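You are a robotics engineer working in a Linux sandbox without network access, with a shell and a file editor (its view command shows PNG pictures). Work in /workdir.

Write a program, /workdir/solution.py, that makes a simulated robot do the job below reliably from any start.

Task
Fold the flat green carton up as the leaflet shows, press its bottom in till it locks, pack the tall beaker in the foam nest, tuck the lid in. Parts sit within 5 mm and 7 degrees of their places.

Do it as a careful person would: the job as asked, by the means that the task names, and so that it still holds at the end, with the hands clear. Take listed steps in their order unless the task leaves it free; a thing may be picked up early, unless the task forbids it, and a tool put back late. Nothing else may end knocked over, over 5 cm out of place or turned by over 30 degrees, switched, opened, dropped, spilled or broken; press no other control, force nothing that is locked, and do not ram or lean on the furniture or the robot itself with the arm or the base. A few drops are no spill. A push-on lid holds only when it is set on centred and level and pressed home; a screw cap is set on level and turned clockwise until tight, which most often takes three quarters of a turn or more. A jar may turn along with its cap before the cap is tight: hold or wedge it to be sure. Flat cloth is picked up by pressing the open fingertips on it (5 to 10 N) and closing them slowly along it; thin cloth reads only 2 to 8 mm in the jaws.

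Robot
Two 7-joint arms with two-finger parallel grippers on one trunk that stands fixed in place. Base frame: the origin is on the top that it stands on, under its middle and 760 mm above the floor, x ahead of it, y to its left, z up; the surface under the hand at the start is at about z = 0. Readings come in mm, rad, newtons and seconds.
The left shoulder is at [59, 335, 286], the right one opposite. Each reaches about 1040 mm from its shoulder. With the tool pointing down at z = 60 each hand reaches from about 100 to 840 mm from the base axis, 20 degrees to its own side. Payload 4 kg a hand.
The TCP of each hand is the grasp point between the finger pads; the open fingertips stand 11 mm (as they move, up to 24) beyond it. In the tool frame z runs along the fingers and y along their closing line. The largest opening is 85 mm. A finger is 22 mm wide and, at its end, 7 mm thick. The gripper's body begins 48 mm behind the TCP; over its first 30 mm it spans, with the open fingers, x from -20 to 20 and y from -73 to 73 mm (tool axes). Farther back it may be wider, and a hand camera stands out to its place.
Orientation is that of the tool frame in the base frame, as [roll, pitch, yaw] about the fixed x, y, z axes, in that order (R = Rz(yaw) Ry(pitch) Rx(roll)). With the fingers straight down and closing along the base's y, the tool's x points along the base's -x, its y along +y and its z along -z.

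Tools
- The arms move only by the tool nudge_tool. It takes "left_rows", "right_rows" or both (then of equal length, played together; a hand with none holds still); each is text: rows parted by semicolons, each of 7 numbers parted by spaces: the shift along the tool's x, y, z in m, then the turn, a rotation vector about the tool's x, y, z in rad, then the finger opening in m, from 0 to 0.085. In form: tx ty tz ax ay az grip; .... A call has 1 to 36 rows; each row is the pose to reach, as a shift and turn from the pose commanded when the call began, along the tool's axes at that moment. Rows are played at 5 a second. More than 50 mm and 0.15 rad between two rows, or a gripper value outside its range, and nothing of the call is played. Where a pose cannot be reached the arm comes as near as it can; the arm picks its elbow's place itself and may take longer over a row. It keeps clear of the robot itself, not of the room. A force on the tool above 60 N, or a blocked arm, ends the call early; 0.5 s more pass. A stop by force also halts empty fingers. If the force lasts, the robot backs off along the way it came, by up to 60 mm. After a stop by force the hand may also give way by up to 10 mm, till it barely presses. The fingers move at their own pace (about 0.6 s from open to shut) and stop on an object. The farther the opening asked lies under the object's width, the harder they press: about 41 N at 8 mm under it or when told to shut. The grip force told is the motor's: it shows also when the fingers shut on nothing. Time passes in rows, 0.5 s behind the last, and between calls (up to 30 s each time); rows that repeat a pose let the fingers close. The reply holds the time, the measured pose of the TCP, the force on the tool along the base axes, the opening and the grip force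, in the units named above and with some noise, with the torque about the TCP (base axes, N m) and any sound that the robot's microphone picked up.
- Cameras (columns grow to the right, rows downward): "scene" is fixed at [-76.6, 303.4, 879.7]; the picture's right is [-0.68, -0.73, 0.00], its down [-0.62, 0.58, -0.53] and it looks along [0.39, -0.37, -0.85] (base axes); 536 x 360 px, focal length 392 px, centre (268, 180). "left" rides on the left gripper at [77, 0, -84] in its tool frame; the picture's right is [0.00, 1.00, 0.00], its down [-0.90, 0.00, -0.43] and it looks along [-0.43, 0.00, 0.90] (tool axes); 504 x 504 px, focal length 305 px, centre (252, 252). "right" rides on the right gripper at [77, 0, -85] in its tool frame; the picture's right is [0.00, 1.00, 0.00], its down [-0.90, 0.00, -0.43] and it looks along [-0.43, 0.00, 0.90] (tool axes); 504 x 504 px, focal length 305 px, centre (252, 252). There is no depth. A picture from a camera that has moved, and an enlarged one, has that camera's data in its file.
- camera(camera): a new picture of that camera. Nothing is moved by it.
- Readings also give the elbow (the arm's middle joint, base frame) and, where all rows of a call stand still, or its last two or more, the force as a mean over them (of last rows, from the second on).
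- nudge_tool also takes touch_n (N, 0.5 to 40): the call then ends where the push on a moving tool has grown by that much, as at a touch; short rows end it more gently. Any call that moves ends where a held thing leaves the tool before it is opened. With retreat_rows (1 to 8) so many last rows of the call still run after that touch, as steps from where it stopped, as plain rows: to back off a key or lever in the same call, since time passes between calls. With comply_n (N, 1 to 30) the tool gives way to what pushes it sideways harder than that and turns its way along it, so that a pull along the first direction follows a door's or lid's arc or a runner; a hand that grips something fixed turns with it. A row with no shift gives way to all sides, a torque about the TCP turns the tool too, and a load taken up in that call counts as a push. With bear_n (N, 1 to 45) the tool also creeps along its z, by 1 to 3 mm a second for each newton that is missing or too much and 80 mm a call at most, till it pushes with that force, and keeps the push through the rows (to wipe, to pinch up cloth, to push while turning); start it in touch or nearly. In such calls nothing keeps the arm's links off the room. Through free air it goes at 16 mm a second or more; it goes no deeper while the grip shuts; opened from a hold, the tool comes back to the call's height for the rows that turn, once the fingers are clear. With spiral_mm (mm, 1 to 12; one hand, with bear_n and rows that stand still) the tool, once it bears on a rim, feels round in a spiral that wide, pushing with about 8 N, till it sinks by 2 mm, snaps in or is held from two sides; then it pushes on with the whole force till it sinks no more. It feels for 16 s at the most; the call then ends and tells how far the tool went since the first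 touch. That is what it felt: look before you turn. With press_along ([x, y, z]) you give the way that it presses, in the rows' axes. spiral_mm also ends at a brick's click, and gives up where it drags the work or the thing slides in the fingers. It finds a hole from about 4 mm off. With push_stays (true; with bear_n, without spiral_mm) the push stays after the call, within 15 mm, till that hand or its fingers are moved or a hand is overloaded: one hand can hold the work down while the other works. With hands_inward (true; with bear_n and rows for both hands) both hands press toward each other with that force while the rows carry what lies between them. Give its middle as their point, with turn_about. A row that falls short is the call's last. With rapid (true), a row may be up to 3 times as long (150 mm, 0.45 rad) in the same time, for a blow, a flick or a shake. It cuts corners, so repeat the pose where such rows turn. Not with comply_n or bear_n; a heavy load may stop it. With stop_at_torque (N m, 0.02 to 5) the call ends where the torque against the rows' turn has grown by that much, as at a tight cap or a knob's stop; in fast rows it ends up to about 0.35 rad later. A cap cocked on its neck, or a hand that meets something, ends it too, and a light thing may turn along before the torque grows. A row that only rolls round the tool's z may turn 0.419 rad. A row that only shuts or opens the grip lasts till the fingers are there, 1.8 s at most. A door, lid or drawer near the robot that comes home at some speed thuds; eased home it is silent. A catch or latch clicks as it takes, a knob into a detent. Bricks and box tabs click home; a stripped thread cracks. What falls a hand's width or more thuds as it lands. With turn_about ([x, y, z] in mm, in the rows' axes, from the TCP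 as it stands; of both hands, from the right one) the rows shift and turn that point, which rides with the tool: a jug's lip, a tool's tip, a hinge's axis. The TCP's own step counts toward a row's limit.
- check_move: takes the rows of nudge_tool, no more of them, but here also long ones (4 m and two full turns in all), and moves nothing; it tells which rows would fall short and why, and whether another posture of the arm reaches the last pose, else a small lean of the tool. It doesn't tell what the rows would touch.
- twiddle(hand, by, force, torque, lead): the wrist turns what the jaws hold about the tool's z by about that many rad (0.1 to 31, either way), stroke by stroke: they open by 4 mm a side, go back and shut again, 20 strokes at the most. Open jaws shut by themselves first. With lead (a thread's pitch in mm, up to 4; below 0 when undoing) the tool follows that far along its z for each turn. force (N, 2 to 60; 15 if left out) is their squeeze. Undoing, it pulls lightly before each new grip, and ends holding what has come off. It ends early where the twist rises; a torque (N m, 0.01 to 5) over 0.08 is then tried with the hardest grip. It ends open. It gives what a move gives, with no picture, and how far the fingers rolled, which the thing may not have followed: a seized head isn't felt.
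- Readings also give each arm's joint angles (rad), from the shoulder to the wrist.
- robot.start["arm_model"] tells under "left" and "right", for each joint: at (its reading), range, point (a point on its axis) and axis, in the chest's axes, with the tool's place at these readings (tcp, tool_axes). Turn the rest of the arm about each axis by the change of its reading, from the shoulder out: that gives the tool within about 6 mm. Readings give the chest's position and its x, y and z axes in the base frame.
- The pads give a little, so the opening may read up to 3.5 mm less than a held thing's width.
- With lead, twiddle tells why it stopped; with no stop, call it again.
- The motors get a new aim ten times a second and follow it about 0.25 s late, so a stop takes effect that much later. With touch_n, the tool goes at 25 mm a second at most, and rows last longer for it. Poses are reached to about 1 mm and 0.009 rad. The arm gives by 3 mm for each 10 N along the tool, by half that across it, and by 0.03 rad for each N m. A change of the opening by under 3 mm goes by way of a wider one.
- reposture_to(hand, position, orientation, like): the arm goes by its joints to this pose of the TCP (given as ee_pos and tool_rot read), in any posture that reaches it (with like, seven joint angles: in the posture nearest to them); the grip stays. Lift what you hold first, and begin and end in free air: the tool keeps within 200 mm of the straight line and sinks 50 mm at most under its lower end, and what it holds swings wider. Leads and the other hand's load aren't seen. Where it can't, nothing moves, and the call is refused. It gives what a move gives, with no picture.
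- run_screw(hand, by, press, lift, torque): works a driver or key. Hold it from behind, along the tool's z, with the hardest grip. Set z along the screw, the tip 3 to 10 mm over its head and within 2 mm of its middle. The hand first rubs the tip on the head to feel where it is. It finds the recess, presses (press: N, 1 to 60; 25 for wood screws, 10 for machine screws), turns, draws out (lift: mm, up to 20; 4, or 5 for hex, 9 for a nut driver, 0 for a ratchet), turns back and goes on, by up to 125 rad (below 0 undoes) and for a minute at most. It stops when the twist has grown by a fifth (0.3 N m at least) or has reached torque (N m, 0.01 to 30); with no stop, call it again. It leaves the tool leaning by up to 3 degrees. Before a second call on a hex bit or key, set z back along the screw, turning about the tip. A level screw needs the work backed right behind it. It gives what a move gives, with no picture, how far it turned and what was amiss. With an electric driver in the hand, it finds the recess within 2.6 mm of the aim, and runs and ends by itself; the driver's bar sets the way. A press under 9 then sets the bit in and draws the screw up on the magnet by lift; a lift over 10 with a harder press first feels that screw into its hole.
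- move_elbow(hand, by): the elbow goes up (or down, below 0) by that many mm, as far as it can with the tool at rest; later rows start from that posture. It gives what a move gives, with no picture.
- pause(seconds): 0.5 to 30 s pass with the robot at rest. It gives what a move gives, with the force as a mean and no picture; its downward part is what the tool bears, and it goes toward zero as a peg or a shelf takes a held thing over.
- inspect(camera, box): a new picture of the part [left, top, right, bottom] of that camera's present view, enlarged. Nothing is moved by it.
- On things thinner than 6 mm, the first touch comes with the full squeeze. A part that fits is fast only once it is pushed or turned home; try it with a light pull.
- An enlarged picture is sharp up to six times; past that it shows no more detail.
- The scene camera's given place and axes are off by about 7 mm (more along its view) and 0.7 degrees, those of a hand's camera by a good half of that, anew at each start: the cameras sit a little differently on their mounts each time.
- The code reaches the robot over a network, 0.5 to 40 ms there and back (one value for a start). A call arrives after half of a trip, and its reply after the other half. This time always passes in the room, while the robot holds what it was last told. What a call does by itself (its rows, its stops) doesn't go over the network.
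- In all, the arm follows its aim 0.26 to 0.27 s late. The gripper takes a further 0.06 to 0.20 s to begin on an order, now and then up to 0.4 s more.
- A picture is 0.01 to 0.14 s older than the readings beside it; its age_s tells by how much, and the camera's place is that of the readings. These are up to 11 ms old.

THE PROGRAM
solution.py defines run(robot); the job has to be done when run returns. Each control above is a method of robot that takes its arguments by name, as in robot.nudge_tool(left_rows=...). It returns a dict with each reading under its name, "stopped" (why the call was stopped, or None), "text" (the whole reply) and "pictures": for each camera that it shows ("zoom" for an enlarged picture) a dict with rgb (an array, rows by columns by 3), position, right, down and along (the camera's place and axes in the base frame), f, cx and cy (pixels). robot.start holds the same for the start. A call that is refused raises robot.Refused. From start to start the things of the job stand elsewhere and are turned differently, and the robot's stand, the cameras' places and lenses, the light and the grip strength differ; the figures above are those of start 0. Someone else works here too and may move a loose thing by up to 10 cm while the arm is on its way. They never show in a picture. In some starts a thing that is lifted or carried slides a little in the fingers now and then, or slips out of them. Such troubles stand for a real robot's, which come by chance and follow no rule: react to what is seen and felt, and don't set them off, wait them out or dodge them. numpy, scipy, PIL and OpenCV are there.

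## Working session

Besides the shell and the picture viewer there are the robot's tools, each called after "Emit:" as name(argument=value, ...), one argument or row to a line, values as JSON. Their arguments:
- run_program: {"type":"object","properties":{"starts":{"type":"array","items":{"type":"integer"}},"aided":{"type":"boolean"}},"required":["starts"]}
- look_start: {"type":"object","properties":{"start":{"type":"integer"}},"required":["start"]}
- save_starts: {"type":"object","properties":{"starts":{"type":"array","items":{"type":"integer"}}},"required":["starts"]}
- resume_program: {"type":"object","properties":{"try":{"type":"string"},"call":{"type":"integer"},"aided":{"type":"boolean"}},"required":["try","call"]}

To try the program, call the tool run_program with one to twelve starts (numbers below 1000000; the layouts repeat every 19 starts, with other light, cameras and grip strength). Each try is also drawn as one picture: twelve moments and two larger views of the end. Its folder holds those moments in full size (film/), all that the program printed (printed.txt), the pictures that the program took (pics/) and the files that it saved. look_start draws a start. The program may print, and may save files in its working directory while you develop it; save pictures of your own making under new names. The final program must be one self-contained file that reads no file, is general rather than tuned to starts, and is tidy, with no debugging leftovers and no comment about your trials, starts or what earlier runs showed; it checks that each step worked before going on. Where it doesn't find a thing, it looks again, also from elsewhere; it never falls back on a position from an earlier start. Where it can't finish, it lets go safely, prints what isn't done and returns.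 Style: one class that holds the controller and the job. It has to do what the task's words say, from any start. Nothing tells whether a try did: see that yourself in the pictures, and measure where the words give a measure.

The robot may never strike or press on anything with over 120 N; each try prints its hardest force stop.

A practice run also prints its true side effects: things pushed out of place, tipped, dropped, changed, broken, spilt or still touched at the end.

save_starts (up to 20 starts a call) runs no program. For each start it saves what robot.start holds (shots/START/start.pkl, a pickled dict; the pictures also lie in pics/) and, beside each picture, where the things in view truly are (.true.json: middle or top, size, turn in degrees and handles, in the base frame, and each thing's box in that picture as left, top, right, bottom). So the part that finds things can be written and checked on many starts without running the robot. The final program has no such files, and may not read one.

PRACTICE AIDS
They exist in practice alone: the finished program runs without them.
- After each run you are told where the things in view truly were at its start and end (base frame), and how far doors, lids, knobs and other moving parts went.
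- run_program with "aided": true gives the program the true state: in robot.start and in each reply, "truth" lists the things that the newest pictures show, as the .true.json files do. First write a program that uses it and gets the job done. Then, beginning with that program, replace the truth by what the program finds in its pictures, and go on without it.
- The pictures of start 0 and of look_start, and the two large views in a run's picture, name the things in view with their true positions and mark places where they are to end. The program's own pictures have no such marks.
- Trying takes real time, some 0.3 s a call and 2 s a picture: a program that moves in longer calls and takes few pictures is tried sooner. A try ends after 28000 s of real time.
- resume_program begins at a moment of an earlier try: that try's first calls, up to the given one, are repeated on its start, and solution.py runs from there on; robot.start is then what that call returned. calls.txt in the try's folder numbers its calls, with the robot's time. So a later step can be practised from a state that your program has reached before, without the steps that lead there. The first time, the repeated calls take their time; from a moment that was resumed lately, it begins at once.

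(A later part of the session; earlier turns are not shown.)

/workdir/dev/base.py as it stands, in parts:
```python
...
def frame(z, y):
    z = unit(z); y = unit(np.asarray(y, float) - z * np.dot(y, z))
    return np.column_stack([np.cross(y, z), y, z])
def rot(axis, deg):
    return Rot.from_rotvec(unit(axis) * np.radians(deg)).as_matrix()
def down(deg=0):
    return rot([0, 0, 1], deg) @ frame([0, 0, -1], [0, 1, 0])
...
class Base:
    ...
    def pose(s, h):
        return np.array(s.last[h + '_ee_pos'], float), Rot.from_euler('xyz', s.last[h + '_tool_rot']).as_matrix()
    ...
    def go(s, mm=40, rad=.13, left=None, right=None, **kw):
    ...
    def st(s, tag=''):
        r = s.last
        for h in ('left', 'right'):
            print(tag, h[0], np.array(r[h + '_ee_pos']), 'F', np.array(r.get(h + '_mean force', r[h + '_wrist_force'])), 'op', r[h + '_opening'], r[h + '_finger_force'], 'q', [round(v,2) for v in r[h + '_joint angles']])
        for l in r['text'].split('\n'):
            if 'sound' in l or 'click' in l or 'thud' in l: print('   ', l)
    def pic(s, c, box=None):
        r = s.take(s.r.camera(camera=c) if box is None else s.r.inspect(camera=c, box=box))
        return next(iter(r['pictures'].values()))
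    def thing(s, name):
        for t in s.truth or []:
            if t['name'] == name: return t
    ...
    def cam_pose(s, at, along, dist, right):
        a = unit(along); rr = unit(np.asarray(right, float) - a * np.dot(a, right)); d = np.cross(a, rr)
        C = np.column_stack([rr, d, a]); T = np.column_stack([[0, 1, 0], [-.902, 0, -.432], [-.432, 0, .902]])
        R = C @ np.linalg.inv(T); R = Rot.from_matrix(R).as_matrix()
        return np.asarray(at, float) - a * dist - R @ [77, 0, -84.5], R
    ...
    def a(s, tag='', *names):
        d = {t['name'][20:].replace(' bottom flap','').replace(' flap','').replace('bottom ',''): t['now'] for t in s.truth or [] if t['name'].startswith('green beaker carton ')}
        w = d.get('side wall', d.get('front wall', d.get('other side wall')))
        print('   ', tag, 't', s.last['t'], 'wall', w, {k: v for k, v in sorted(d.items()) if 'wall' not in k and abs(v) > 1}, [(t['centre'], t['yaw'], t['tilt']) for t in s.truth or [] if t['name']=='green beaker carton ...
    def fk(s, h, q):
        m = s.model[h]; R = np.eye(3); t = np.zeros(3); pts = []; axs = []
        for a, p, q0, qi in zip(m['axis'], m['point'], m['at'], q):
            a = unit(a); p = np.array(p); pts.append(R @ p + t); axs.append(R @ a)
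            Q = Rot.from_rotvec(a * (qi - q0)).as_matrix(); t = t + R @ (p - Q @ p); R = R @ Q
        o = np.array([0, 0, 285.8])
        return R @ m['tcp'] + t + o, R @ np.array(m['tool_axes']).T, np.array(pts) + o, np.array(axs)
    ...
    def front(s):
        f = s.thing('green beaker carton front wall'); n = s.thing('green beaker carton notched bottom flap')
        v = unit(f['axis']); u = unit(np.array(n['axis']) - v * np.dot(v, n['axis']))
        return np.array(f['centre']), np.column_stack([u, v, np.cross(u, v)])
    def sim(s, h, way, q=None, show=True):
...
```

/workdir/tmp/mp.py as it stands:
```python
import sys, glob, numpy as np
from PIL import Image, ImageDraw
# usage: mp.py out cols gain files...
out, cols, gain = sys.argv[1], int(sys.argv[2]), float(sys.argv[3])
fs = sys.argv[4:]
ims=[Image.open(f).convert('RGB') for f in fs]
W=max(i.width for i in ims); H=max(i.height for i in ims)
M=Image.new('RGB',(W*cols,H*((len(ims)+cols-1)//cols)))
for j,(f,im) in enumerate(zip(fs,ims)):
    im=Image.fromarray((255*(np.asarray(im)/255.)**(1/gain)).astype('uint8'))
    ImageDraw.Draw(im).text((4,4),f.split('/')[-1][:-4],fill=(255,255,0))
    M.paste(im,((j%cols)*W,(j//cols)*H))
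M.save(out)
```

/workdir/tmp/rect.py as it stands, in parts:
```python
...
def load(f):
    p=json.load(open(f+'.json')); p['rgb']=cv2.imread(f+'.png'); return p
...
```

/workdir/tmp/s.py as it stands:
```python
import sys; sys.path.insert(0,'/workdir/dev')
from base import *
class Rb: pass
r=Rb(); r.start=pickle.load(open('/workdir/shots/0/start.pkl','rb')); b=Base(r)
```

View /workdir/tmp/m.png

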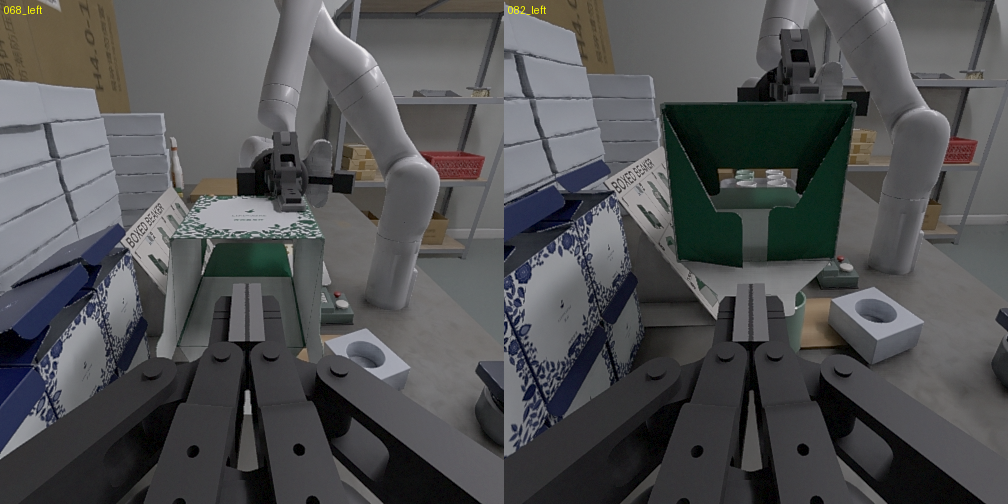

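```bash
cd /workdir && cat > dev/t3.py <<'E'
def run(robot):
    b = Base(robot)
    b.grip['left']=0; b.grip['right']=0
    b.pic('left')
    c,F=b.front(); u,v,w=F.T
    c=np.array([390.,32,344]); F=np.array([[-0.999, -0.04, 0.009], [0.04, -0.999, -0.02], [0.01, -0.02, 1.0]]); u,v,w=F.T
    T=lambda a,s,z: c+F@[a,-60-s-23.5,z]
    R=frame(v,u)
    def tg(d,r=48):
        n=np.radians(d)
        if d<=90: return (T(0,r*np.cos(n),-97+r*np.sin(n)-11),R)
        return (T(0,(r-22)/np.tan(n),-97+r-11),R)
    b.go(left=[(T(0,80,-116),R),(T(0,48,-116),)])
    for ds in ((0,10),(20,),(30,),(45,60),(75,90),(100,),(106,),(112,),(118,)):
        b.go(left=[tg(d) for d in ds]+[tg(ds[-1])]*2); b.a(ds); print(b.last['left_mean force'],[l for l in b.last['text'].split('\n') if 'sound' in l or 'click' in l or 'heard' in l])
        if np.linalg.norm(b.last['left_mean force'])>12: break
    b.go(left=[(b.cmd['left'][0]-v*70,)]); b.a('rel'); print([l for l in b.last['text'].split('\n') if 'sound' in l or 'click' in l or 'heard' in l])
    b.pic('left')
E
cat dev/base.py dev/t3.py > solution.py
```

```text
(no output)
```

Emit:
resume_program(
  try="015_start0",
  call=63,
  aided=true,
)

```text
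start 0: the program ran to its end; ended at 97 s after 13 calls; force stops 0; side effects: beaker carton front is still touched; picture: runs/016_start0/film.png
truly, at the start (base frame, mm): green beaker carton middle [248.0, 69.0, 0.0], turned 44.0 degrees; foam nest middle [198.0, -94.0, 32.0], turned -68.0 degrees; tall beaker middle [344.0, -71.0, 54.0], turned -138.0 degrees; tuck flap middle [557.0, 163.0, 235.0], turned to 63.0 degrees (shut 90.0, open 0.0); front wall middle [561.0, 163.0, 178.0], turned to 89.9 degrees (shut 0.0, open 90.0); lid middle [610.0, 163.0, 242.0], turned to 87.2 degrees (shut 90.0, open -15.0); other side wall middle [611.0, 217.0, 180.0], turned to 89.9 degrees (shut 0.0, open 90.0); tuck flap middle [563.0, 167.0, 111.0], turned to 58.0 degrees (shut 90.0, open 0.0); notched bottom flap middle [591.0, 163.0, 122.0], turned to 89.9 degrees (shut 90.0, open 0.0); tuck flap middle [570.0, 285.0, 133.0], turned to 86.0 degrees (shut 90.0, open 0.0); second dust flap middle [613.0, 81.0, 242.0], turned to 80.0 degrees (shut 90.0, open 0.0); other side wall middle [616.0, 101.0, 179.0], turned to 89.9 degrees (shut 0.0, open 90.0); first dust flap middle [614.0, -106.0, 242.0], turned to 80.0 degrees (shut 90.0, open 0.0); tuck flap middle [572.0, -71.0, 270.0], turned to 78.0 degrees (shut 90.0, open 0.0); tuck flap middle [570.0, 46.0, 267.0], turned to 87.0 degrees (shut 90.0, open 0.0); lid middle [617.0, 167.0, 120.0], turned to 90.1 degrees (shut 90.0, open -15.0)
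truly, at the end (base frame, mm): green beaker carton middle [391.0, 32.0, 245.0], turned 177.0 degrees; foam nest middle [198.0, -94.0, 32.0], turned -68.0 degrees; tall beaker middle [344.0, -71.0, 54.0], turned -138.0 degrees; green beaker carton front wall middle [390.0, 32.0, 344.0], turned to 89.0 degrees (shut 90.0, open 4.0); green beaker carton side wall middle [336.0, 35.0, 295.0], turned to 89.0 degrees (shut 90.0, open 4.0); green beaker carton first dust flap middle [331.0, -45.0, 296.0], turned to -1.8 degrees (shut 90.0, open 0.0); green beaker carton bottom tongue flap middle [395.0, 88.0, 272.0], turned to 94.3 degrees (shut 90.0, open 0.0); green beaker carton first hooked bottom flap middle [359.0, 89.0, 280.0], turned to 95.2 degrees (shut 90.0, open 0.0); green beaker carton notched bottom flap middle [393.0, 85.0, 316.0], turned to 95.6 degrees (shut 90.0, open 0.0); green beaker carton second hooked bottom flap middle [429.0, 85.0, 279.0], turned to 95.4 degrees (shut 90.0, open 0.0); green beaker carton other side wall middle [445.0, 28.0, 294.0], turned to 89.0 degrees (shut 90.0, open 4.0); green beaker carton second dust flap middle [440.0, -51.0, 295.0], turned to 0.1 degrees (shut 90.0, open 0.0); green beaker carton lid middle [385.0, -77.0, 240.0], turned to -2.5 degrees (shut 90.0, open 0.0); tuck flap middle [557.0, 163.0, 235.0], turned to 63.0 degrees (shut 90.0, open 0.0); green beaker carton tuck flap middle [381.0, -135.0, 237.0], turned to 0.0 degrees (shut 90.0, open 0.0); front wall middle [561.0, 163.0, 178.0], turned to 89.9 degrees (shut 0.0, open 90.0)
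truly, parts that move: tuck flap turns from 90 (shut) to 0 (open) degrees: 63 at the start, 63 to 63 on the way, 63 at the end; front wall turns from 0 (shut) to 90 (open) degrees: 89.9 at the start, 89.9 to 89.9 on the way, 89.9 at the end; lid turns from 90 (shut) to -15 (open) degrees: 87.2 at the start, 87.2 to 87.2 on the way, 87.2 at the end; other side wall turns from 0 (shut) to 90 (open) degrees: 89.9 at the start, 89.9 to 89.9 on the way, 89.9 at the end; tuck flap turns from 90 (shut) to 0 (open) degrees: 58 at the start, 58 to 58 on the way, 58 at the end; notched bottom flap turns from 90 (shut) to 0 (open) degrees: 89.9 at the start, 89.9 to 89.9 on the way, 89.9 at the end; tuck flap turns from 90 (shut) to 0 (open) degrees: 86 at the start, 86 to 86 on the way, 86 at the end; second dust flap turns from 90 (shut) to 0 (open) degrees: 80 at the start, 80 to 80 on the way, 80 at the end
  OFF left [-3.7 -0.7  2. ] 0.2 []
    (0, 10) t 86.4 wall 90.7 {'first dust': -1.8, 'first hooked': 80.6, 'lid': -2.6, 'notched': 96.1, 'second hooked': 73.5, 'tongue': 12.2} [([388.0, 33.0, 245.0], 178.0, 1)]
[-0.35, 0.36, -0.24] []
    (20,) t 87.5 wall 90.9 {'first dust': -1.8, 'first hooked': 81.3, 'lid': -2.6, 'notched': 96.0, 'second hooked': 74.4, 'tongue': 14.9} [([389.0, 32.0, 247.0], 177.0, 2)]
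[0.53, 4.1, -4.25] []
    (30,) t 88.6 wall 91.1 {'first dust': -1.8, 'first hooked': 83.1, 'lid': -2.6, 'notched': 96.0, 'second hooked': 76.4, 'tongue': 18.8} [([390.0, 33.0, 249.0], 177.0, 3)]
[0.43, 7.13, -7.34] []
  OFF left [-4.6 -1.1  2.4] 0.2 []
    (45, 60) t 90.0 wall 89.0 {'first dust': -1.8, 'first hooked': 87.4, 'lid': -2.5, 'notched': 95.8, 'second hooked': 88.6, 'tongue': 58.9} [([391.0, 32.0, 245.0], 177.0, 1)]
[0.53, 0.2, -0.31] []
  OFF left [-3.2 -2.6  1.7] 0.3 []
    (75, 90) t 91.3 wall 89.0 {'first dust': -1.8, 'first hooked': 90.0, 'lid': -2.5, 'notched': 95.8, 'second hooked': 90.0, 'tongue': 90.2} [([391.0, 31.0, 245.0], 177.0, 1)]
[0.39, -0.02, 0.27] []
  OFF left [-3.5 -1.5  1.6] 0.3 []
    (100,) t 92.4 wall 88.9 {'first dust': -1.8, 'first hooked': 97.5, 'lid': -2.5, 'notched': 104.1, 'second hooked': 97.8, 'tongue': 96.2} [([391.0, 31.0, 245.0], 177.0, 1)]
[0.07, 1.16, -0.04] []
  OFF left [-3.8 -2.1  2.5] 0.2 []
    (106,) t 93.6 wall 88.9 {'first dust': -1.8, 'first hooked': 104.7, 'lid': -2.5, 'notched': 113.1, 'second hooked': 105.4, 'tongue': 102.2} [([391.0, 31.0, 245.0], 177.0, 1)]
[0.24, 1.2, -0.2] []
  OFF left [-3.5 -1.4  1.8] 0.2 []
    (112,) t 94.7 wall 88.8 {'first dust': -1.8, 'first hooked': 109.7, 'lid': -2.5, 'notched': 117.6, 'second hooked': 110.0, 'tongue': 106.1} [([391.0, 31.0, 244.0], 177.0, 1)]
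[0.02, 1.57, 0.0] []
  OFF left [-3.5 -1.5  2.8] 0.2 []
    (118,) t 95.8 wall 88.8 {'first dust': -1.8, 'first hooked': 117.9, 'lid': -2.5, 'notched': 120.2, 'second hooked': 117.9, 'tongue': 112.6} [([391.0, 31.0, 245.0], 177.0, 1)]
[-0.1, 0.9, 0.18] []
    rel t 96.8 wall 89.0 {'first dust': -1.8, 'first hooked': 95.2, 'lid': -2.5, 'notched': 95.6, 'second hooked': 95.4, 'tongue': 94.3} [([391.0, 32.0, 245.0], 177.0, 1)]
[]
```

```bash
cd /workdir
python tmp/mp.py tmp/m.png 2 1.5 runs/016_start0/pics/*left.png; tail -3 runs/016_start0/calls.txt; ls runs/016_start0/film
```

```text
74 95.8 s nudge_tool
75 96.8 s nudge_tool
76 96.8 s camera
00_64s.png
01_69s.png
02_69s.png
03_74s.png
04_80s.png
05_80s.png
06_85s.png
07_85s.png
08_91s.png
09_97s.png
10_97s.png
11_97s.png
```

View /workdir/tmp/m.png

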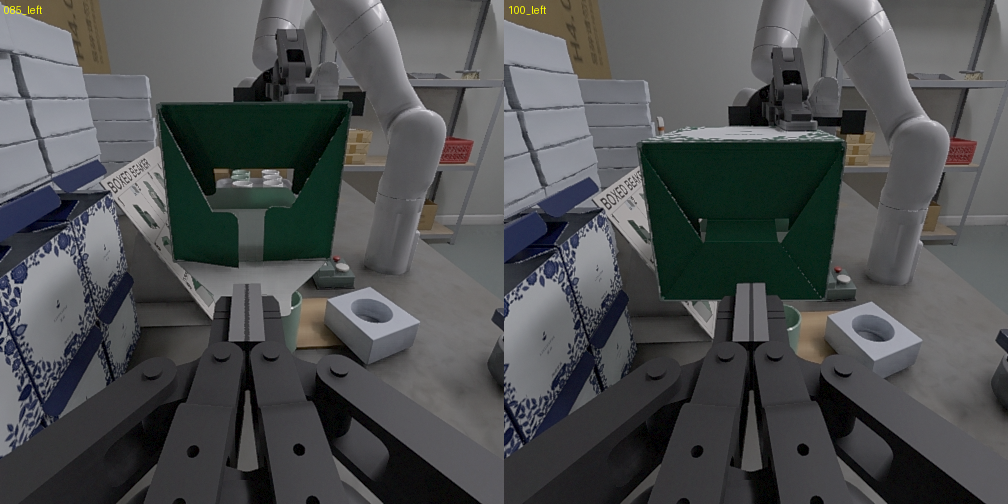

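View /workdir/runs/016_start0/film.png

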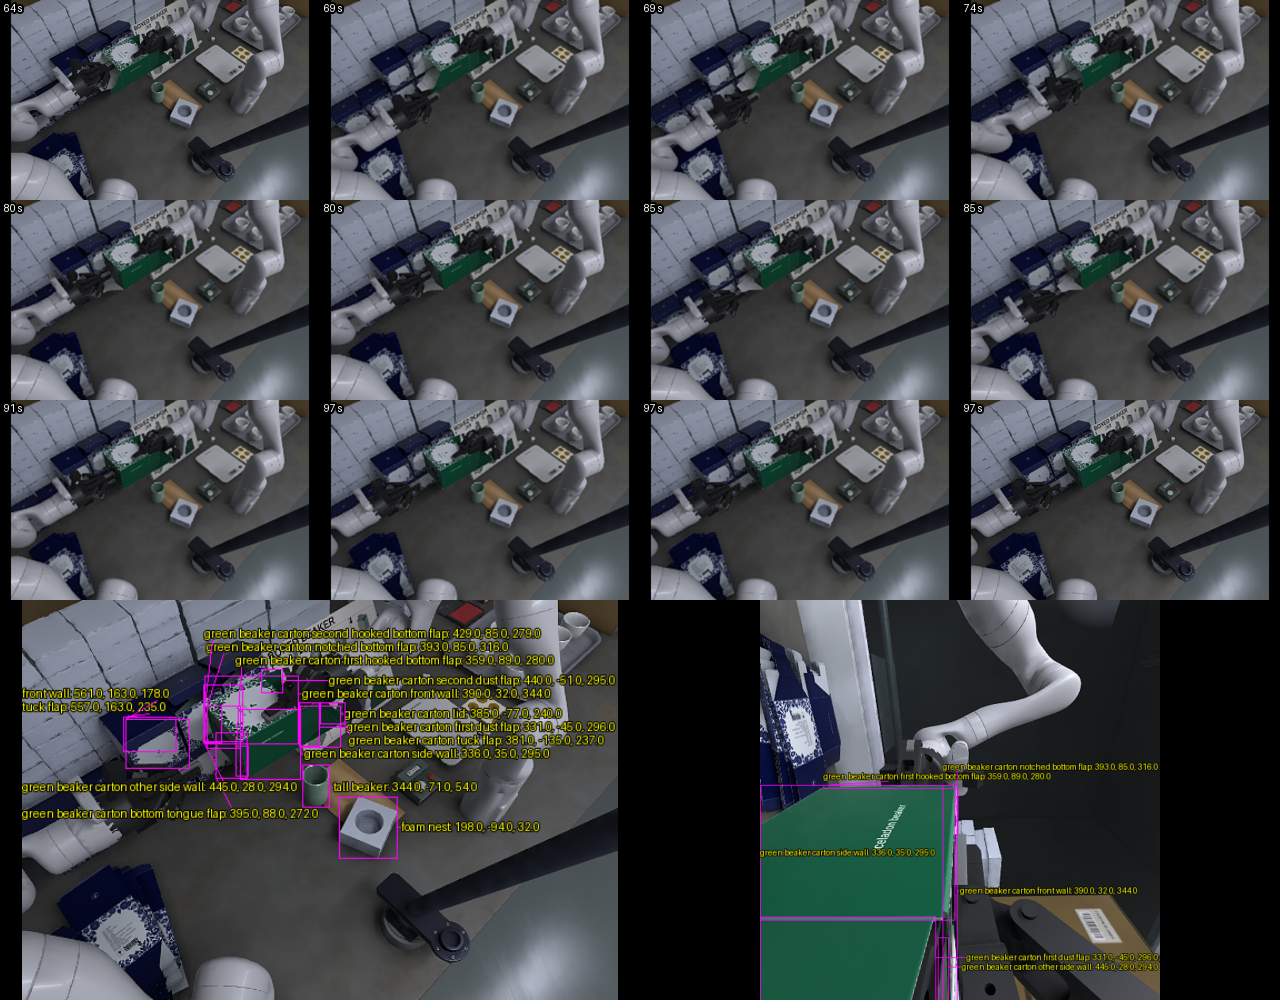

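```bash
cd /workdir && cat > dev/t3.py <<'E'
def run(robot):
    b = Base(robot)
    b.grip['left']=0; b.grip['right']=0
    print(robot.start['text'][-600:])
    b.pic('left')
    c,F=b.front()
    p,R=b.cmd['right']; rel=R.T@(c-p); Q=R.T@F
    G=np.column_stack([[-1,0,0],[0,0,1],[0,1,0]]); R1=G@Q.T
    tgt=np.array([300,170,60.])
    b.go(left=[((400,260,400),None,40),((400,330,400),down(90)),((400,330,400),down(180))],right=[(p+[0,0,20],),(tgt+[0,-50,120]-R1@rel,R1),(tgt+[0,0,15]-R1@rel,)])
    b.go(right=[(tgt+[0,0,-3]-R1@rel,)],mm=4,touch_n=2); b.st(); b.a()
    b.go(right=[(None,None,12)]*2)
    p=b.cmd['right'][0]
    b.go(right=[(p+[10,0,0],),(p+[20,0,130],)],mm=20)
    b.go(right=[((350,-250,380),down(0),85)]); 
    b.go(left=[b.cam_pose((300,120,120),(0,-.5,-1),300,(1,0,0))]); b.st()
    b.pic('left'); b.a()
    b.go(left=[b.cam_pose((198,-94,56),(0,0,-1),300,(0,-1,0))]); b.st()
    b.pic('left'); b.pic('left',[170,170,334,334]); print(b.thing('foam nest'),b.thing('tall beaker'))
E
cat dev/base.py dev/t3.py > solution.py
```

```text
(no output)
```

Emit:
resume_program(
  try="016_start0",
  call=75,
  aided=true,
)

```text
start 0: the program ran to its end; ended at 121 s after 11 calls; force stops 0; side effects: none; picture: runs/017_start0/film.png
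truly, at the start (base frame, mm): green beaker carton middle [248.0, 69.0, 0.0], turned 44.0 degrees; foam nest middle [198.0, -94.0, 32.0], turned -68.0 degrees; tall beaker middle [344.0, -71.0, 54.0], turned -138.0 degrees; tuck flap middle [557.0, 163.0, 235.0], turned to 63.0 degrees (shut 90.0, open 0.0); front wall middle [561.0, 163.0, 178.0], turned to 89.9 degrees (shut 0.0, open 90.0); lid middle [610.0, 163.0, 242.0], turned to 87.2 degrees (shut 90.0, open -15.0); other side wall middle [611.0, 217.0, 180.0], turned to 89.9 degrees (shut 0.0, open 90.0); tuck flap middle [563.0, 167.0, 111.0], turned to 58.0 degrees (shut 90.0, open 0.0); notched bottom flap middle [591.0, 163.0, 122.0], turned to 89.9 degrees (shut 90.0, open 0.0); tuck flap middle [570.0, 285.0, 133.0], turned to 86.0 degrees (shut 90.0, open 0.0); second dust flap middle [613.0, 81.0, 242.0], turned to 80.0 degrees (shut 90.0, open 0.0); other side wall middle [616.0, 101.0, 179.0], turned to 89.9 degrees (shut 0.0, open 90.0); first dust flap middle [614.0, -106.0, 242.0], turned to 80.0 degrees (shut 90.0, open 0.0); tuck flap middle [572.0, -71.0, 270.0], turned to 78.0 degrees (shut 90.0, open 0.0); tuck flap middle [570.0, 46.0, 267.0], turned to 87.0 degrees (shut 90.0, open 0.0); lid middle [617.0, 167.0, 120.0], turned to 90.1 degrees (shut 90.0, open -15.0)
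truly, at the end (base frame, mm): green beaker carton middle [303.0, 73.0, 60.0], turned -180.0 degrees; foam nest middle [198.0, -94.0, 32.0], turned -68.0 degrees; tall beaker middle [344.0, -71.0, 54.0], turned -138.0 degrees; green beaker carton tuck flap middle [303.0, 74.0, 228.0], turned to -0.2 degrees (shut 90.0, open 0.0); green beaker carton lid middle [303.0, 73.0, 169.0], turned to 0.4 degrees (shut 90.0, open 0.0); green beaker carton first dust flap middle [247.0, 125.0, 139.0], turned to -1.8 degrees (shut 90.0, open 0.0); count key middle [189.0, -258.0, 37.0], slid to -0.0 (shut 0.0, open 5.0); beaker board middle [282.0, -132.0, 4.0], turned -89.0 degrees; zero key middle [189.0, -297.0, 37.0], slid to -0.0 (shut 0.0, open 5.0); tally counter middle [205.0, -275.0, 23.0], turned -90.0 degrees; green beaker carton side wall middle [247.0, 122.0, 59.0], turned to 89.0 degrees (shut 90.0, open 4.0); tuck flap middle [572.0, -71.0, 270.0], turned to 78.0 degrees (shut 90.0, open 0.0); first dust flap middle [614.0, -106.0, 242.0], turned to 80.0 degrees (shut 90.0, open 0.0); green beaker carton first hooked bottom flap middle [268.0, 107.0, 2.0], turned to 89.8 degrees (shut 90.0, open 0.0); lid middle [622.0, -72.0, 259.0], turned to 67.0 degrees (shut 90.0, open -15.0); green beaker carton bottom tongue flap middle [303.0, 99.0, 1.0], turned to 89.8 degrees (shut 90.0, open 0.0)
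truly, parts that move: tuck flap turns from 90 (shut) to 0 (open) degrees: 63 at the start, 63 to 63 on the way, 63 at the end; front wall turns from 0 (shut) to 90 (open) degrees: 89.9 at the start, 89.9 to 89.9 on the way, 89.9 at the end; lid turns from 90 (shut) to -15 (open) degrees: 87.2 at the start, 87.2 to 87.2 on the way, 87.2 at the end; other side wall turns from 0 (shut) to 90 (open) degrees: 89.9 at the start, 89.9 to 89.9 on the way, 89.9 at the end; tuck flap turns from 90 (shut) to 0 (open) degrees: 58 at the start, 58 to 58 on the way, 58 at the end; notched bottom flap turns from 90 (shut) to 0 (open) degrees: 89.9 at the start, 89.9 to 89.9 on the way, 89.9 at the end; tuck flap turns from 90 (shut) to 0 (open) degrees: 86 at the start, 86 to 86 on the way, 86 at the end; second dust flap turns from 90 (shut) to 0 (open) degrees: 80 at the start, 80 to 80 on the way, 80 at the end
t_opening: 0.1
left_finger_force: 33.1
left_joint angles: [-0.789, 0.834, -0.534, 2.093, -1.007, 1.347, 2.691]
left_elbow: [273.0, 556.2, 572.7]
right_ee_pos: [351.3, 8.6, 343.8]
right_tool_rot: [1.55, -0.01, -3.133]
right_wrist_force: [0.1, 0.4, -0.1]
right_moment: [0.0, 0.01, 0.01]
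right_opening: 0.9
right_finger_force: 33.2
right_joint angles: [-0.307, 0.639, -0.545, 2.337, -1.639, 1.255, -1.787]
right_elbow: [295.8, -412.5, 624.7]
left joints allow a turn about the tool's z of: [2.443, -6.109]
chest position: [0.0, 0.2, 285.7]
chest axes: [[1.0, 0.0, 0.0], [0.0, 1.0, 0.0], [0.0, 0.0, 1.0]]
STOP stopped in row 5 (right hand): the force on the tool changed by as much as was asked; the commanded pose now lies on the row's line, as far along as the tool got
 l [399.4 330.5 401.6] F [ 0.4  0.6 -0.3] op 39.9 0.0 q [-0.42, 0.08, -0.45, 1.48, 0.03, 1.59, -0.03]
 r [263.  170.   83.9] F [ 0.  -0.7 -1. ] op 0.9 32.9 q [0.66, 1.04, -1.01, 1.42, -2.3, -1.18, -1.76]
     t 108.2 wall 88.9 {'first dust': -1.8, 'first hooked': 89.8, 'lid': -1.2, 'notched': 90.1, 'second hooked': 89.8, 'tongue': 89.9} [([303.0, 71.0, 60.0], 180.0, 90)]
 l [299.8 175.5 308.2] F [0.2 0.3 0.3] op 39.9 0.0 q [-0.17, -0.04, -0.68, 1.89, -0.04, 1.28, -2.07]
 r [ 353.  -250.2  380.6] F [ 0.5  0.4 -0.2] op 85.1 0.0 q [-0.9, 0.57, -1.91, 1.62, -2.6, -1.71, -0.99]
     t 117.8 wall 89.0 {'first dust': -1.8, 'first hooked': 89.8, 'notched': 90.0} [([303.0, 73.0, 60.0], -180.0, 90)]
 l [163.5 -96.4 248.7] F [-0.2 -0.2 -0.1] op 39.9 0.2 q [0.98, 0.58, -1.03, 1.68, 0.9, 1.45, -2.23]
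 r [ 353.  -250.2  380.6] F [0.6 0.  0.2] op 85.1 0.1 q [-0.9, 0.57, -1.91, 1.62, -2.61, -1.71, -0.99]
{'name': 'foam nest', 'centre': [198.0, -94.0, 32.0], 'size': [103.0, 93.0, 48.0], 'yaw': -68.0, 'tilt': 0, 'foot_top_z': [8.0, 56.0]} {'name': 'tall beaker', 'centre': [344.0, -71.0, 54.0], 'size': [58.0, 58.0, 92.0], 'yaw': -138.0, 'tilt': 0, 'foot_top_z': [8.0, 100.0]}
```

```bash
cd /workdir && python tmp/mp.py tmp/m.png 3 1.5 $(ls runs/017_start0/pics/*.png | tail -3); tail -4 runs/017_start0/calls.txt; python - <<'E'
import pickle
s=pickle.load(open('shots/0/start.pkl','rb')); print(s['text'][:3000]); print(s['arm_model']['left']['range'])
E
```

```text
83 117.8 s camera
84 120.9 s nudge_tool
85 120.9 s camera
86 120.9 s inspect
t: 0.0
left_ee_pos: [506.1, 198.0, 243.9]
left_tool_rot: [-3.141, 0.0, 3.141]
left_wrist_force: [0.6, 0.1, 0.2]
left_moment: [-0.02, 0.01, -0.01]
left_opening: 85.3
left_finger_force: 0.1
left_joint angles: [-0.154, 0.518, -0.693, 1.506, 0.34, 1.239, 2.555]
left_elbow: [259.4, 367.7, 652.8]
right_ee_pos: [497.2, -219.0, 260.7]
right_tool_rot: [3.142, 0.0, -3.141]
right_wrist_force: [0.0, 0.5, 0.3]
right_moment: [-0.02, 0.0, 0.02]
right_opening: 85.7
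right_finger_force: 0.0
right_joint angles: [-0.377, 0.579, -1.028, 1.515, 0.503, 1.333, 2.442]
right_elbow: [267.7, -420.9, 641.9]
chest position: [0.0, 0.2, 285.7]
chest axes: [[1.0, -0.0002, 0.0], [0.0002, 1.0, 0.0], [0.0, 0.0, 1.0]]
[[-3.05433, 3.05433], [-2.19911, 2.19911], [-3.05433, 3.05433], [0.03491, 2.53073], [-3.05433, 3.05433], [-2.04204, 2.04204], [-3.05433, 3.05433]]
```

View /workdir/tmp/m.png

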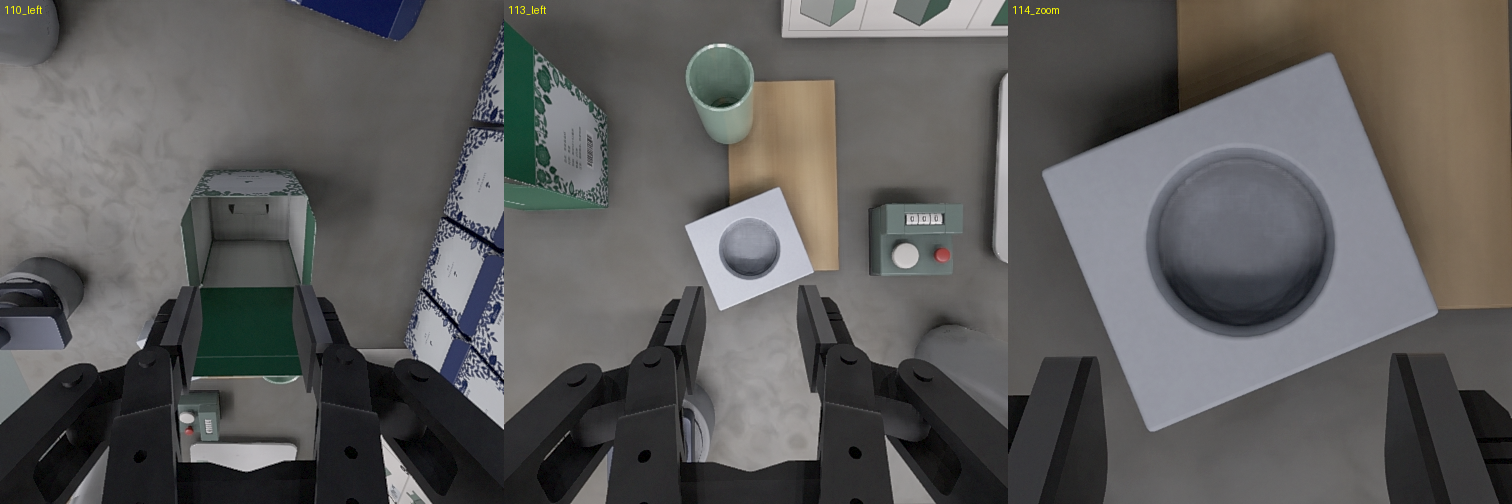

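```bash
cd /workdir
cat > dev/t3.py <<'E'
def run(robot):
    b = Base(robot)
    b.grip['left']=40; b.grip['right']=85
    n=np.array([198,-94,56.]); a=np.radians(-68); L=np.array([np.cos(a),np.sin(a),0]); S=np.cross(Z,L)
    R=frame(-Z,-S); print(R[:,0])
    def N():
        t=b.thing('foam nest'); print('    nest',t and (t['centre'],t['yaw'],t['tilt']))
    b.go(left=[(n-S*37.2+Z*60,R,42),(n-S*37.2+Z*4,)],mm=30); b.st()
    b.go(left=[(None,None,10)]*4); b.st(); b.pic('left'); N()
    b.go(left=[(n-S*37.2+Z*260,)],mm=30); b.pic('left'); N()
    c=np.array([302.,121.5,120]); R=frame(-Z,[0,-1,0]) if False else None
    b.sim('left',[((300,150,320),frame(-Z,[0,1,0]))])
E
cat dev/base.py dev/t3.py > solution.py; cat > tmp/s1.py <<'E'
exec(open('/workdir/tmp/s.py').read())
q=[0.98, 0.58, -1.03, 1.68, 0.9, 1.45, -2.23]
n=np.array([198,-94,56.]); a=np.radians(-68); L=np.array([np.cos(a),np.sin(a),0]); S=np.cross(Z,L)
print(b.fk('left',q)[1][:,0])
for sg in (1,-1):
  for sg2 in (1,-1):
    print(sg,sg2,frame(-Z,sg*S)[:,0])
    b.sim('left',[(n+sg2*S*37+Z*60,frame(-Z,sg*S)),((300,158,320),frame(-Z,[0,sg*sg2,0]))],q)
E
python tmp/s1.py
```

```text
[ 0.9 -0.   0.4]
1 1 [-0.4  0.9  0. ]
   sim left [0.75, 0.65, -0.65, 1.78, 0.49, 0.88, -3.57] elbow [249. 164. 623.]
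   sim left [0.15, -0.01, -0.46, 1.83, -0.01, 1.32, -3.75] elbow [ 53. 337. 707.]
   margin [2.07, 1.55, 2.05, 0.63, 2.18, 0.6, -0.69]
1 -1 [-0.4  0.9  0. ]
   sim left [0.92, 0.66, -0.64, 1.76, 0.49, 0.89, -3.73] elbow [220. 132. 621.]
   sim left [-0.61, 0.55, -1.85, 1.81, 0.53, 1.5, -1.32] elbow [229. 464. 648.]
   margin [2.05, 1.53, 1.21, 0.62, 2.18, 0.54, -0.68]
-1 1 [ 0.4 -0.9  0. ]
   sim left [0.46, 1.0, -1.32, 1.77, 1.03, 1.25, -0.88] elbow [378. 182. 519.]
   sim left [-0.64, 0.5, -1.82, 1.81, 0.49, 1.47, -1.26] elbow [211. 458. 658.]
   margin [2.15, 1.2, 1.24, 0.64, 2.03, 0.57, 0.94]
-1 -1 [ 0.4 -0.9  0. ]
   sim left [0.64, 1.0, -1.3, 1.75, 1.02, 1.25, -1.03] elbow [348. 129. 519.]
   sim left [-0.11, 1.14, -2.34, 1.82, 0.86, 2.1, 1.06] elbow [436. 390. 466.]
   margin [2.13, 1.06, 0.72, 0.62, 2.03, -0.06, 0.93]
```

```bash
cd /workdir && cat > dev/t3.py <<'E'
def run(robot):
    b = Base(robot)
    b.grip['left']=40; b.grip['right']=85
    n=np.array([198,-94,56.]); a=np.radians(-68); L=np.array([np.cos(a),np.sin(a),0]); S=np.cross(Z,L)
    R=frame(-Z,-S)
    def N(tag=''):
        t=b.thing('foam nest'); print('    nest',tag,t and (t['centre'],t['yaw'],t['tilt']),b.last['left_wrist_force'])
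    b.go(left=[(n+S*37.2+Z*60,R,42),(n+S*37.2+Z*4,)],mm=30); b.st()
    b.go(left=[(None,None,10)]*4); b.st(); b.pic('left'); N()
    b.go(left=[(n+S*37.2+Z*260,)],mm=30); N()
    c=np.array([302.,121.5,120]); R=frame(-Z,[0,-1,0]); w=np.array([0,1,0])
    b.go(left=[(c+w*80+Z*200,R),(c+w*45+Z*105,)],right=[b.cam_pose(c+Z*30,(.3,1,-.9),330,(1,0,0))]); b.st()
    b.pic('left'); b.pic('right'); N(); b.a()
    t=np.array(b.thing('foam nest')['centre']); off=b.pose('left')[0]-t; print(off)
    for z in (50,30,20,10,0,-4):
        b.go(left=[(c+off+w*(4 if z>30 else 0)+Z*z,)],mm=8,touch_n=4); N(z); b.a()
    b.pic('right')
    b.go(left=[(None,None,32)]*3); N('open')
    b.go(left=[(c+off+Z*100,)]); N('up'); b.a()
    b.pic('right')
E
cat dev/base.py dev/t3.py > solution.py
```

```text
(no output)
```

Emit:
resume_program(
  try="017_start0",
  call=84,
  aided=true,
)

```text
start 0: the program ran to its end; ended at 140 s after 17 calls; force stops 0; side effects: none; picture: runs/018_start0/film.png
truly, at the start (base frame, mm): green beaker carton middle [248.0, 69.0, 0.0], turned 44.0 degrees; foam nest middle [198.0, -94.0, 32.0], turned -68.0 degrees; tall beaker middle [344.0, -71.0, 54.0], turned -138.0 degrees; tuck flap middle [557.0, 163.0, 235.0], turned to 63.0 degrees (shut 90.0, open 0.0); front wall middle [561.0, 163.0, 178.0], turned to 89.9 degrees (shut 0.0, open 90.0); lid middle [610.0, 163.0, 242.0], turned to 87.2 degrees (shut 90.0, open -15.0); other side wall middle [611.0, 217.0, 180.0], turned to 89.9 degrees (shut 0.0, open 90.0); tuck flap middle [563.0, 167.0, 111.0], turned to 58.0 degrees (shut 90.0, open 0.0); notched bottom flap middle [591.0, 163.0, 122.0], turned to 89.9 degrees (shut 90.0, open 0.0); tuck flap middle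 [570.0, 285.0, 133.0], turned to 86.0 degrees (shut 90.0, open 0.0); second dust flap middle [613.0, 81.0, 242.0], turned to 80.0 degrees (shut 90.0, open 0.0); other side wall middle [616.0, 101.0, 179.0], turned to 89.9 degrees (shut 0.0, open 90.0); first dust flap middle [614.0, -106.0, 242.0], turned to 80.0 degrees (shut 90.0, open 0.0); tuck flap middle [572.0, -71.0, 270.0], turned to 78.0 degrees (shut 90.0, open 0.0); tuck flap middle [570.0, 46.0, 267.0], turned to 87.0 degrees (shut 90.0, open 0.0); lid middle [617.0, 167.0, 120.0], turned to 90.1 degrees (shut 90.0, open -15.0)
truly, at the end (base frame, mm): green beaker carton middle [302.0, 73.0, 60.0], turned 180.0 degrees; foam nest middle [300.0, 123.0, 28.0], turned 0.0 degrees; tall beaker middle [344.0, -71.0, 54.0], turned -138.0 degrees; green beaker carton tuck flap middle [302.0, 73.0, 228.0], turned to -0.2 degrees (shut 90.0, open 0.0); green beaker carton lid middle [302.0, 73.0, 169.0], turned to 0.3 degrees (shut 90.0, open 0.0); green beaker carton first dust flap middle [246.0, 126.0, 139.0], turned to -1.8 degrees (shut 90.0, open 0.0); green beaker carton second dust flap middle [356.0, 125.0, 139.0], turned to 0.0 degrees (shut 90.0, open 0.0); green beaker carton front wall middle [301.0, 172.0, 58.0], turned to 89.1 degrees (shut 90.0, open 4.0); green beaker carton side wall middle [247.0, 123.0, 59.0], turned to 89.1 degrees (shut 90.0, open 4.0); green beaker carton other side wall middle [356.0, 122.0, 59.0], turned to 89.1 degrees (shut 90.0, open 4.0); green beaker carton notched bottom flap middle [301.0, 143.0, 3.0], turned to 89.9 degrees (shut 90.0, open 0.0); green beaker carton bottom tongue flap middle [302.0, 99.0, 1.0], turned to 89.8 degrees (shut 90.0, open 0.0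); green beaker carton second hooked bottom flap middle [337.0, 106.0, 2.0], turned to 89.8 degrees (shut 90.0, open 0.0); tuck flap middle [557.0, 163.0, 235.0], turned to 63.0 degrees (shut 90.0, open 0.0); front wall middle [561.0, 163.0, 178.0], turned to 89.9 degrees (shut 0.0, open 90.0); beaker board middle [282.0, -132.0, 4.0], turned -89.0 degrees
truly, parts that move: tuck flap turns from 90 (shut) to 0 (open) degrees: 63 at the start, 63 to 63 on the way, 63 at the end; front wall turns from 0 (shut) to 90 (open) degrees: 89.9 at the start, 89.9 to 90 on the way, 89.9 at the end; lid turns from 90 (shut) to -15 (open) degrees: 87.2 at the start, 87.2 to 87.2 on the way, 87.2 at the end; other side wall turns from 0 (shut) to 90 (open) degrees: 89.9 at the start, 89.9 to 89.9 on the way, 89.9 at the end; tuck flap turns from 90 (shut) to 0 (open) degrees: 58 at the start, 58 to 58 on the way, 58 at the end; notched bottom flap turns from 90 (shut) to 0 (open) degrees: 89.9 at the start, 89.9 to 89.9 on the way, 89.9 at the end; tuck flap turns from 90 (shut) to 0 (open) degrees: 86 at the start, 86 to 86 on the way, 86 at the end; second dust flap turns from 90 (shut) to 0 (open) degrees: 80 at the start, 80 to 80 on the way, 80 at the end
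8, 1.09, -1.24, 1.82, 1.15, 1.16, -0.95]
 r [ 352.9 -250.1  380.4] F [ 0.1 -0.1  0. ] op 85.7 0.0 q [-0.9, 0.57, -1.91, 1.62, -2.61, -1.71, -0.99]
    nest  ([198.0, -94.0, 32.0], -68.0, 0) [-0.5, 1.3, 1.0]
    nest  ([198.0, -92.0, 289.0], -68.0, 0) [-0.4, 0.5, 0.0]
  OFF left [ 2.2  4.  -2.7] 0.4 ['right hand out of reach, approached as far as the arm can: row 14 (row 14: joint 4 at its end (1 is at the shoulder); short by 7.0 mm and 0.052 rad)']
  OFF right [ 14.  -28.8  15.2] 17.2 ['right hand out of reach, approached as far as the arm can: row 14 (row 14: joint 4 at its end (1 is at the shoulder); short by 7.0 mm and 0.052 rad)']
 l [304.2 170.5 222.3] F [-0.2  0.   0.3] op 15.6 24.1 q [-0.56, 0.59, -1.66, 2.06, 0.64, 1.21, -1.37]
 r [268.  -89.3 284.7] F [-0.4  0.5 -0.1] op 85.7 0.0 q [-1.14, 1.1, -1.84, 2.53, -2.59, -0.23, -2.26]
    nest  ([305.0, 132.0, 195.0], 0.0, 0) [-0.2, 0.0, 0.3]
     t 131.3 wall 89.0 {'first dust': -1.8, 'notched': 90.0, 'second hooked': 89.8, 'tongue': 89.8} [([303.0, 73.0, 60.0], -180.0, 90)]
[-0.8 38.5 27.3]
    nest 50 ([302.0, 127.0, 168.0], 0.0, 0) [0.1, 0.0, -0.1]
     t 133.0 wall 89.0 {'first dust': -1.8, 'notched': 90.0, 'second hooked': 89.8, 'tongue': 89.8} [([303.0, 73.0, 60.0], -180.0, 90)]
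    nest 30 ([301.0, 123.0, 149.0], 0.0, 0) [0.5, 0.4, -0.3]
     t 134.3 wall 89.0 {'first dust': -1.8, 'notched': 90.0, 'second hooked': 89.8, 'tongue': 89.8} [([303.0, 73.0, 60.0], -180.0, 90)]
    nest 20 ([302.0, 124.0, 139.0], 0.0, 0) [0.5, -0.6, -0.3]
     t 135.2 wall 89.0 {'first dust': -1.8, 'notched': 90.0, 'second hooked': 89.8, 'tongue': 89.8} [([303.0, 73.0, 60.0], -180.0, 90)]
    nest 10 ([301.0, 124.0, 129.0], 0.0, 0) [0.6, 0.4, -0.8]
     t 136.2 wall 89.0 {'first dust': -1.8, 'notched': 90.0, 'second hooked': 89.8, 'tongue': 89.8} [([303.0, 73.0, 60.0], -180.0, 90)]
    nest 0 ([300.0, 123.0, 119.0], 0.0, 0) [-0.6, -0.4, -0.5]
     t 137.1 wall 89.0 {'first dust': -1.8, 'notched': 90.0, 'second hooked': 89.8, 'tongue': 89.8} [([302.0, 73.0, 60.0], 180.0, 90)]
    nest -4 ([301.0, 123.0, 114.0], 0.0, 0) [-0.5, -0.1, 0.7]
     t 137.8 wall 89.0 {'first dust': -1.8, 'notched': 90.0, 'second hooked': 89.8, 'tongue': 89.8} [([302.0, 73.0, 60.0], 180.0, 90)]
    nest open ([300.0, 123.0, 28.0], 0.0, 2) [0.9, 0.0, 0.3]
    nest up ([300.0, 123.0, 28.0], 0.0, 2) [0.9, 0.3, -0.1]
     t 140.3 wall 89.1 {'first dust': -1.8, 'notched': 89.9, 'second hooked': 89.8, 'tongue': 89.8} [([302.0, 73.0, 60.0], 180.0, 90)]
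```

```bash
cd /workdir && cat > dev/t3.py <<'E'
def run(robot):
    b = Base(robot)
    b.grip['left']=40; b.grip['right']=85
    n=np.array([198,-94,56.]); a=np.radians(-68); L=np.array([np.cos(a),np.sin(a),0]); S=np.cross(Z,L)
    R=rot(Z,48)@frame(-Z,-S)
    def N(tag=''):
        t=b.thing('foam nest'); print('    nest',tag,t and (t['centre'],t['yaw'],t['tilt']),b.last['left_wrist_force'],b.last['left_opening'],b.last['left_finger_force'])
    b.go(left=[(n+Z*60,R,30),(n+Z*0,)],mm=30)
    for g in (42,46,52):
        b.go(left=[(None,None,g)]*3); N(g)
    b.pic('left'); N()
    b.go(left=[(n+Z*260,)],mm=30); N()
    c=np.array([301.5,122.5,120]); R=rot(Z,48)@frame(-Z,[0,-1,0]); w=np.array([0,1,0])
    b.go(left=[(c+w*40+Z*200,R),(c+w*8+Z*105,)])
    b.pic('left'); N(); b.a()
    t=np.array(b.thing('foam nest')['centre']); off=b.pose('left')[0]-t; print(off)
    for z in (50,20,-10,-30,-50,-70,-90):
        r=b.go(left=[(c+off+w*(4 if z>30 else 0)+Z*z,)],mm=8,touch_n=4); N(z); b.a()
        if r['stopped']: break
    b.pic('left')
    r=b.go(left=[(None,None,32)]*3); N('open'); print(r['text'][:300])
    b.go(left=[(c+off+Z*100,)]); N('up'); b.a()
E
cat dev/base.py dev/t3.py > solution.py
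```

```text
(no output)
```

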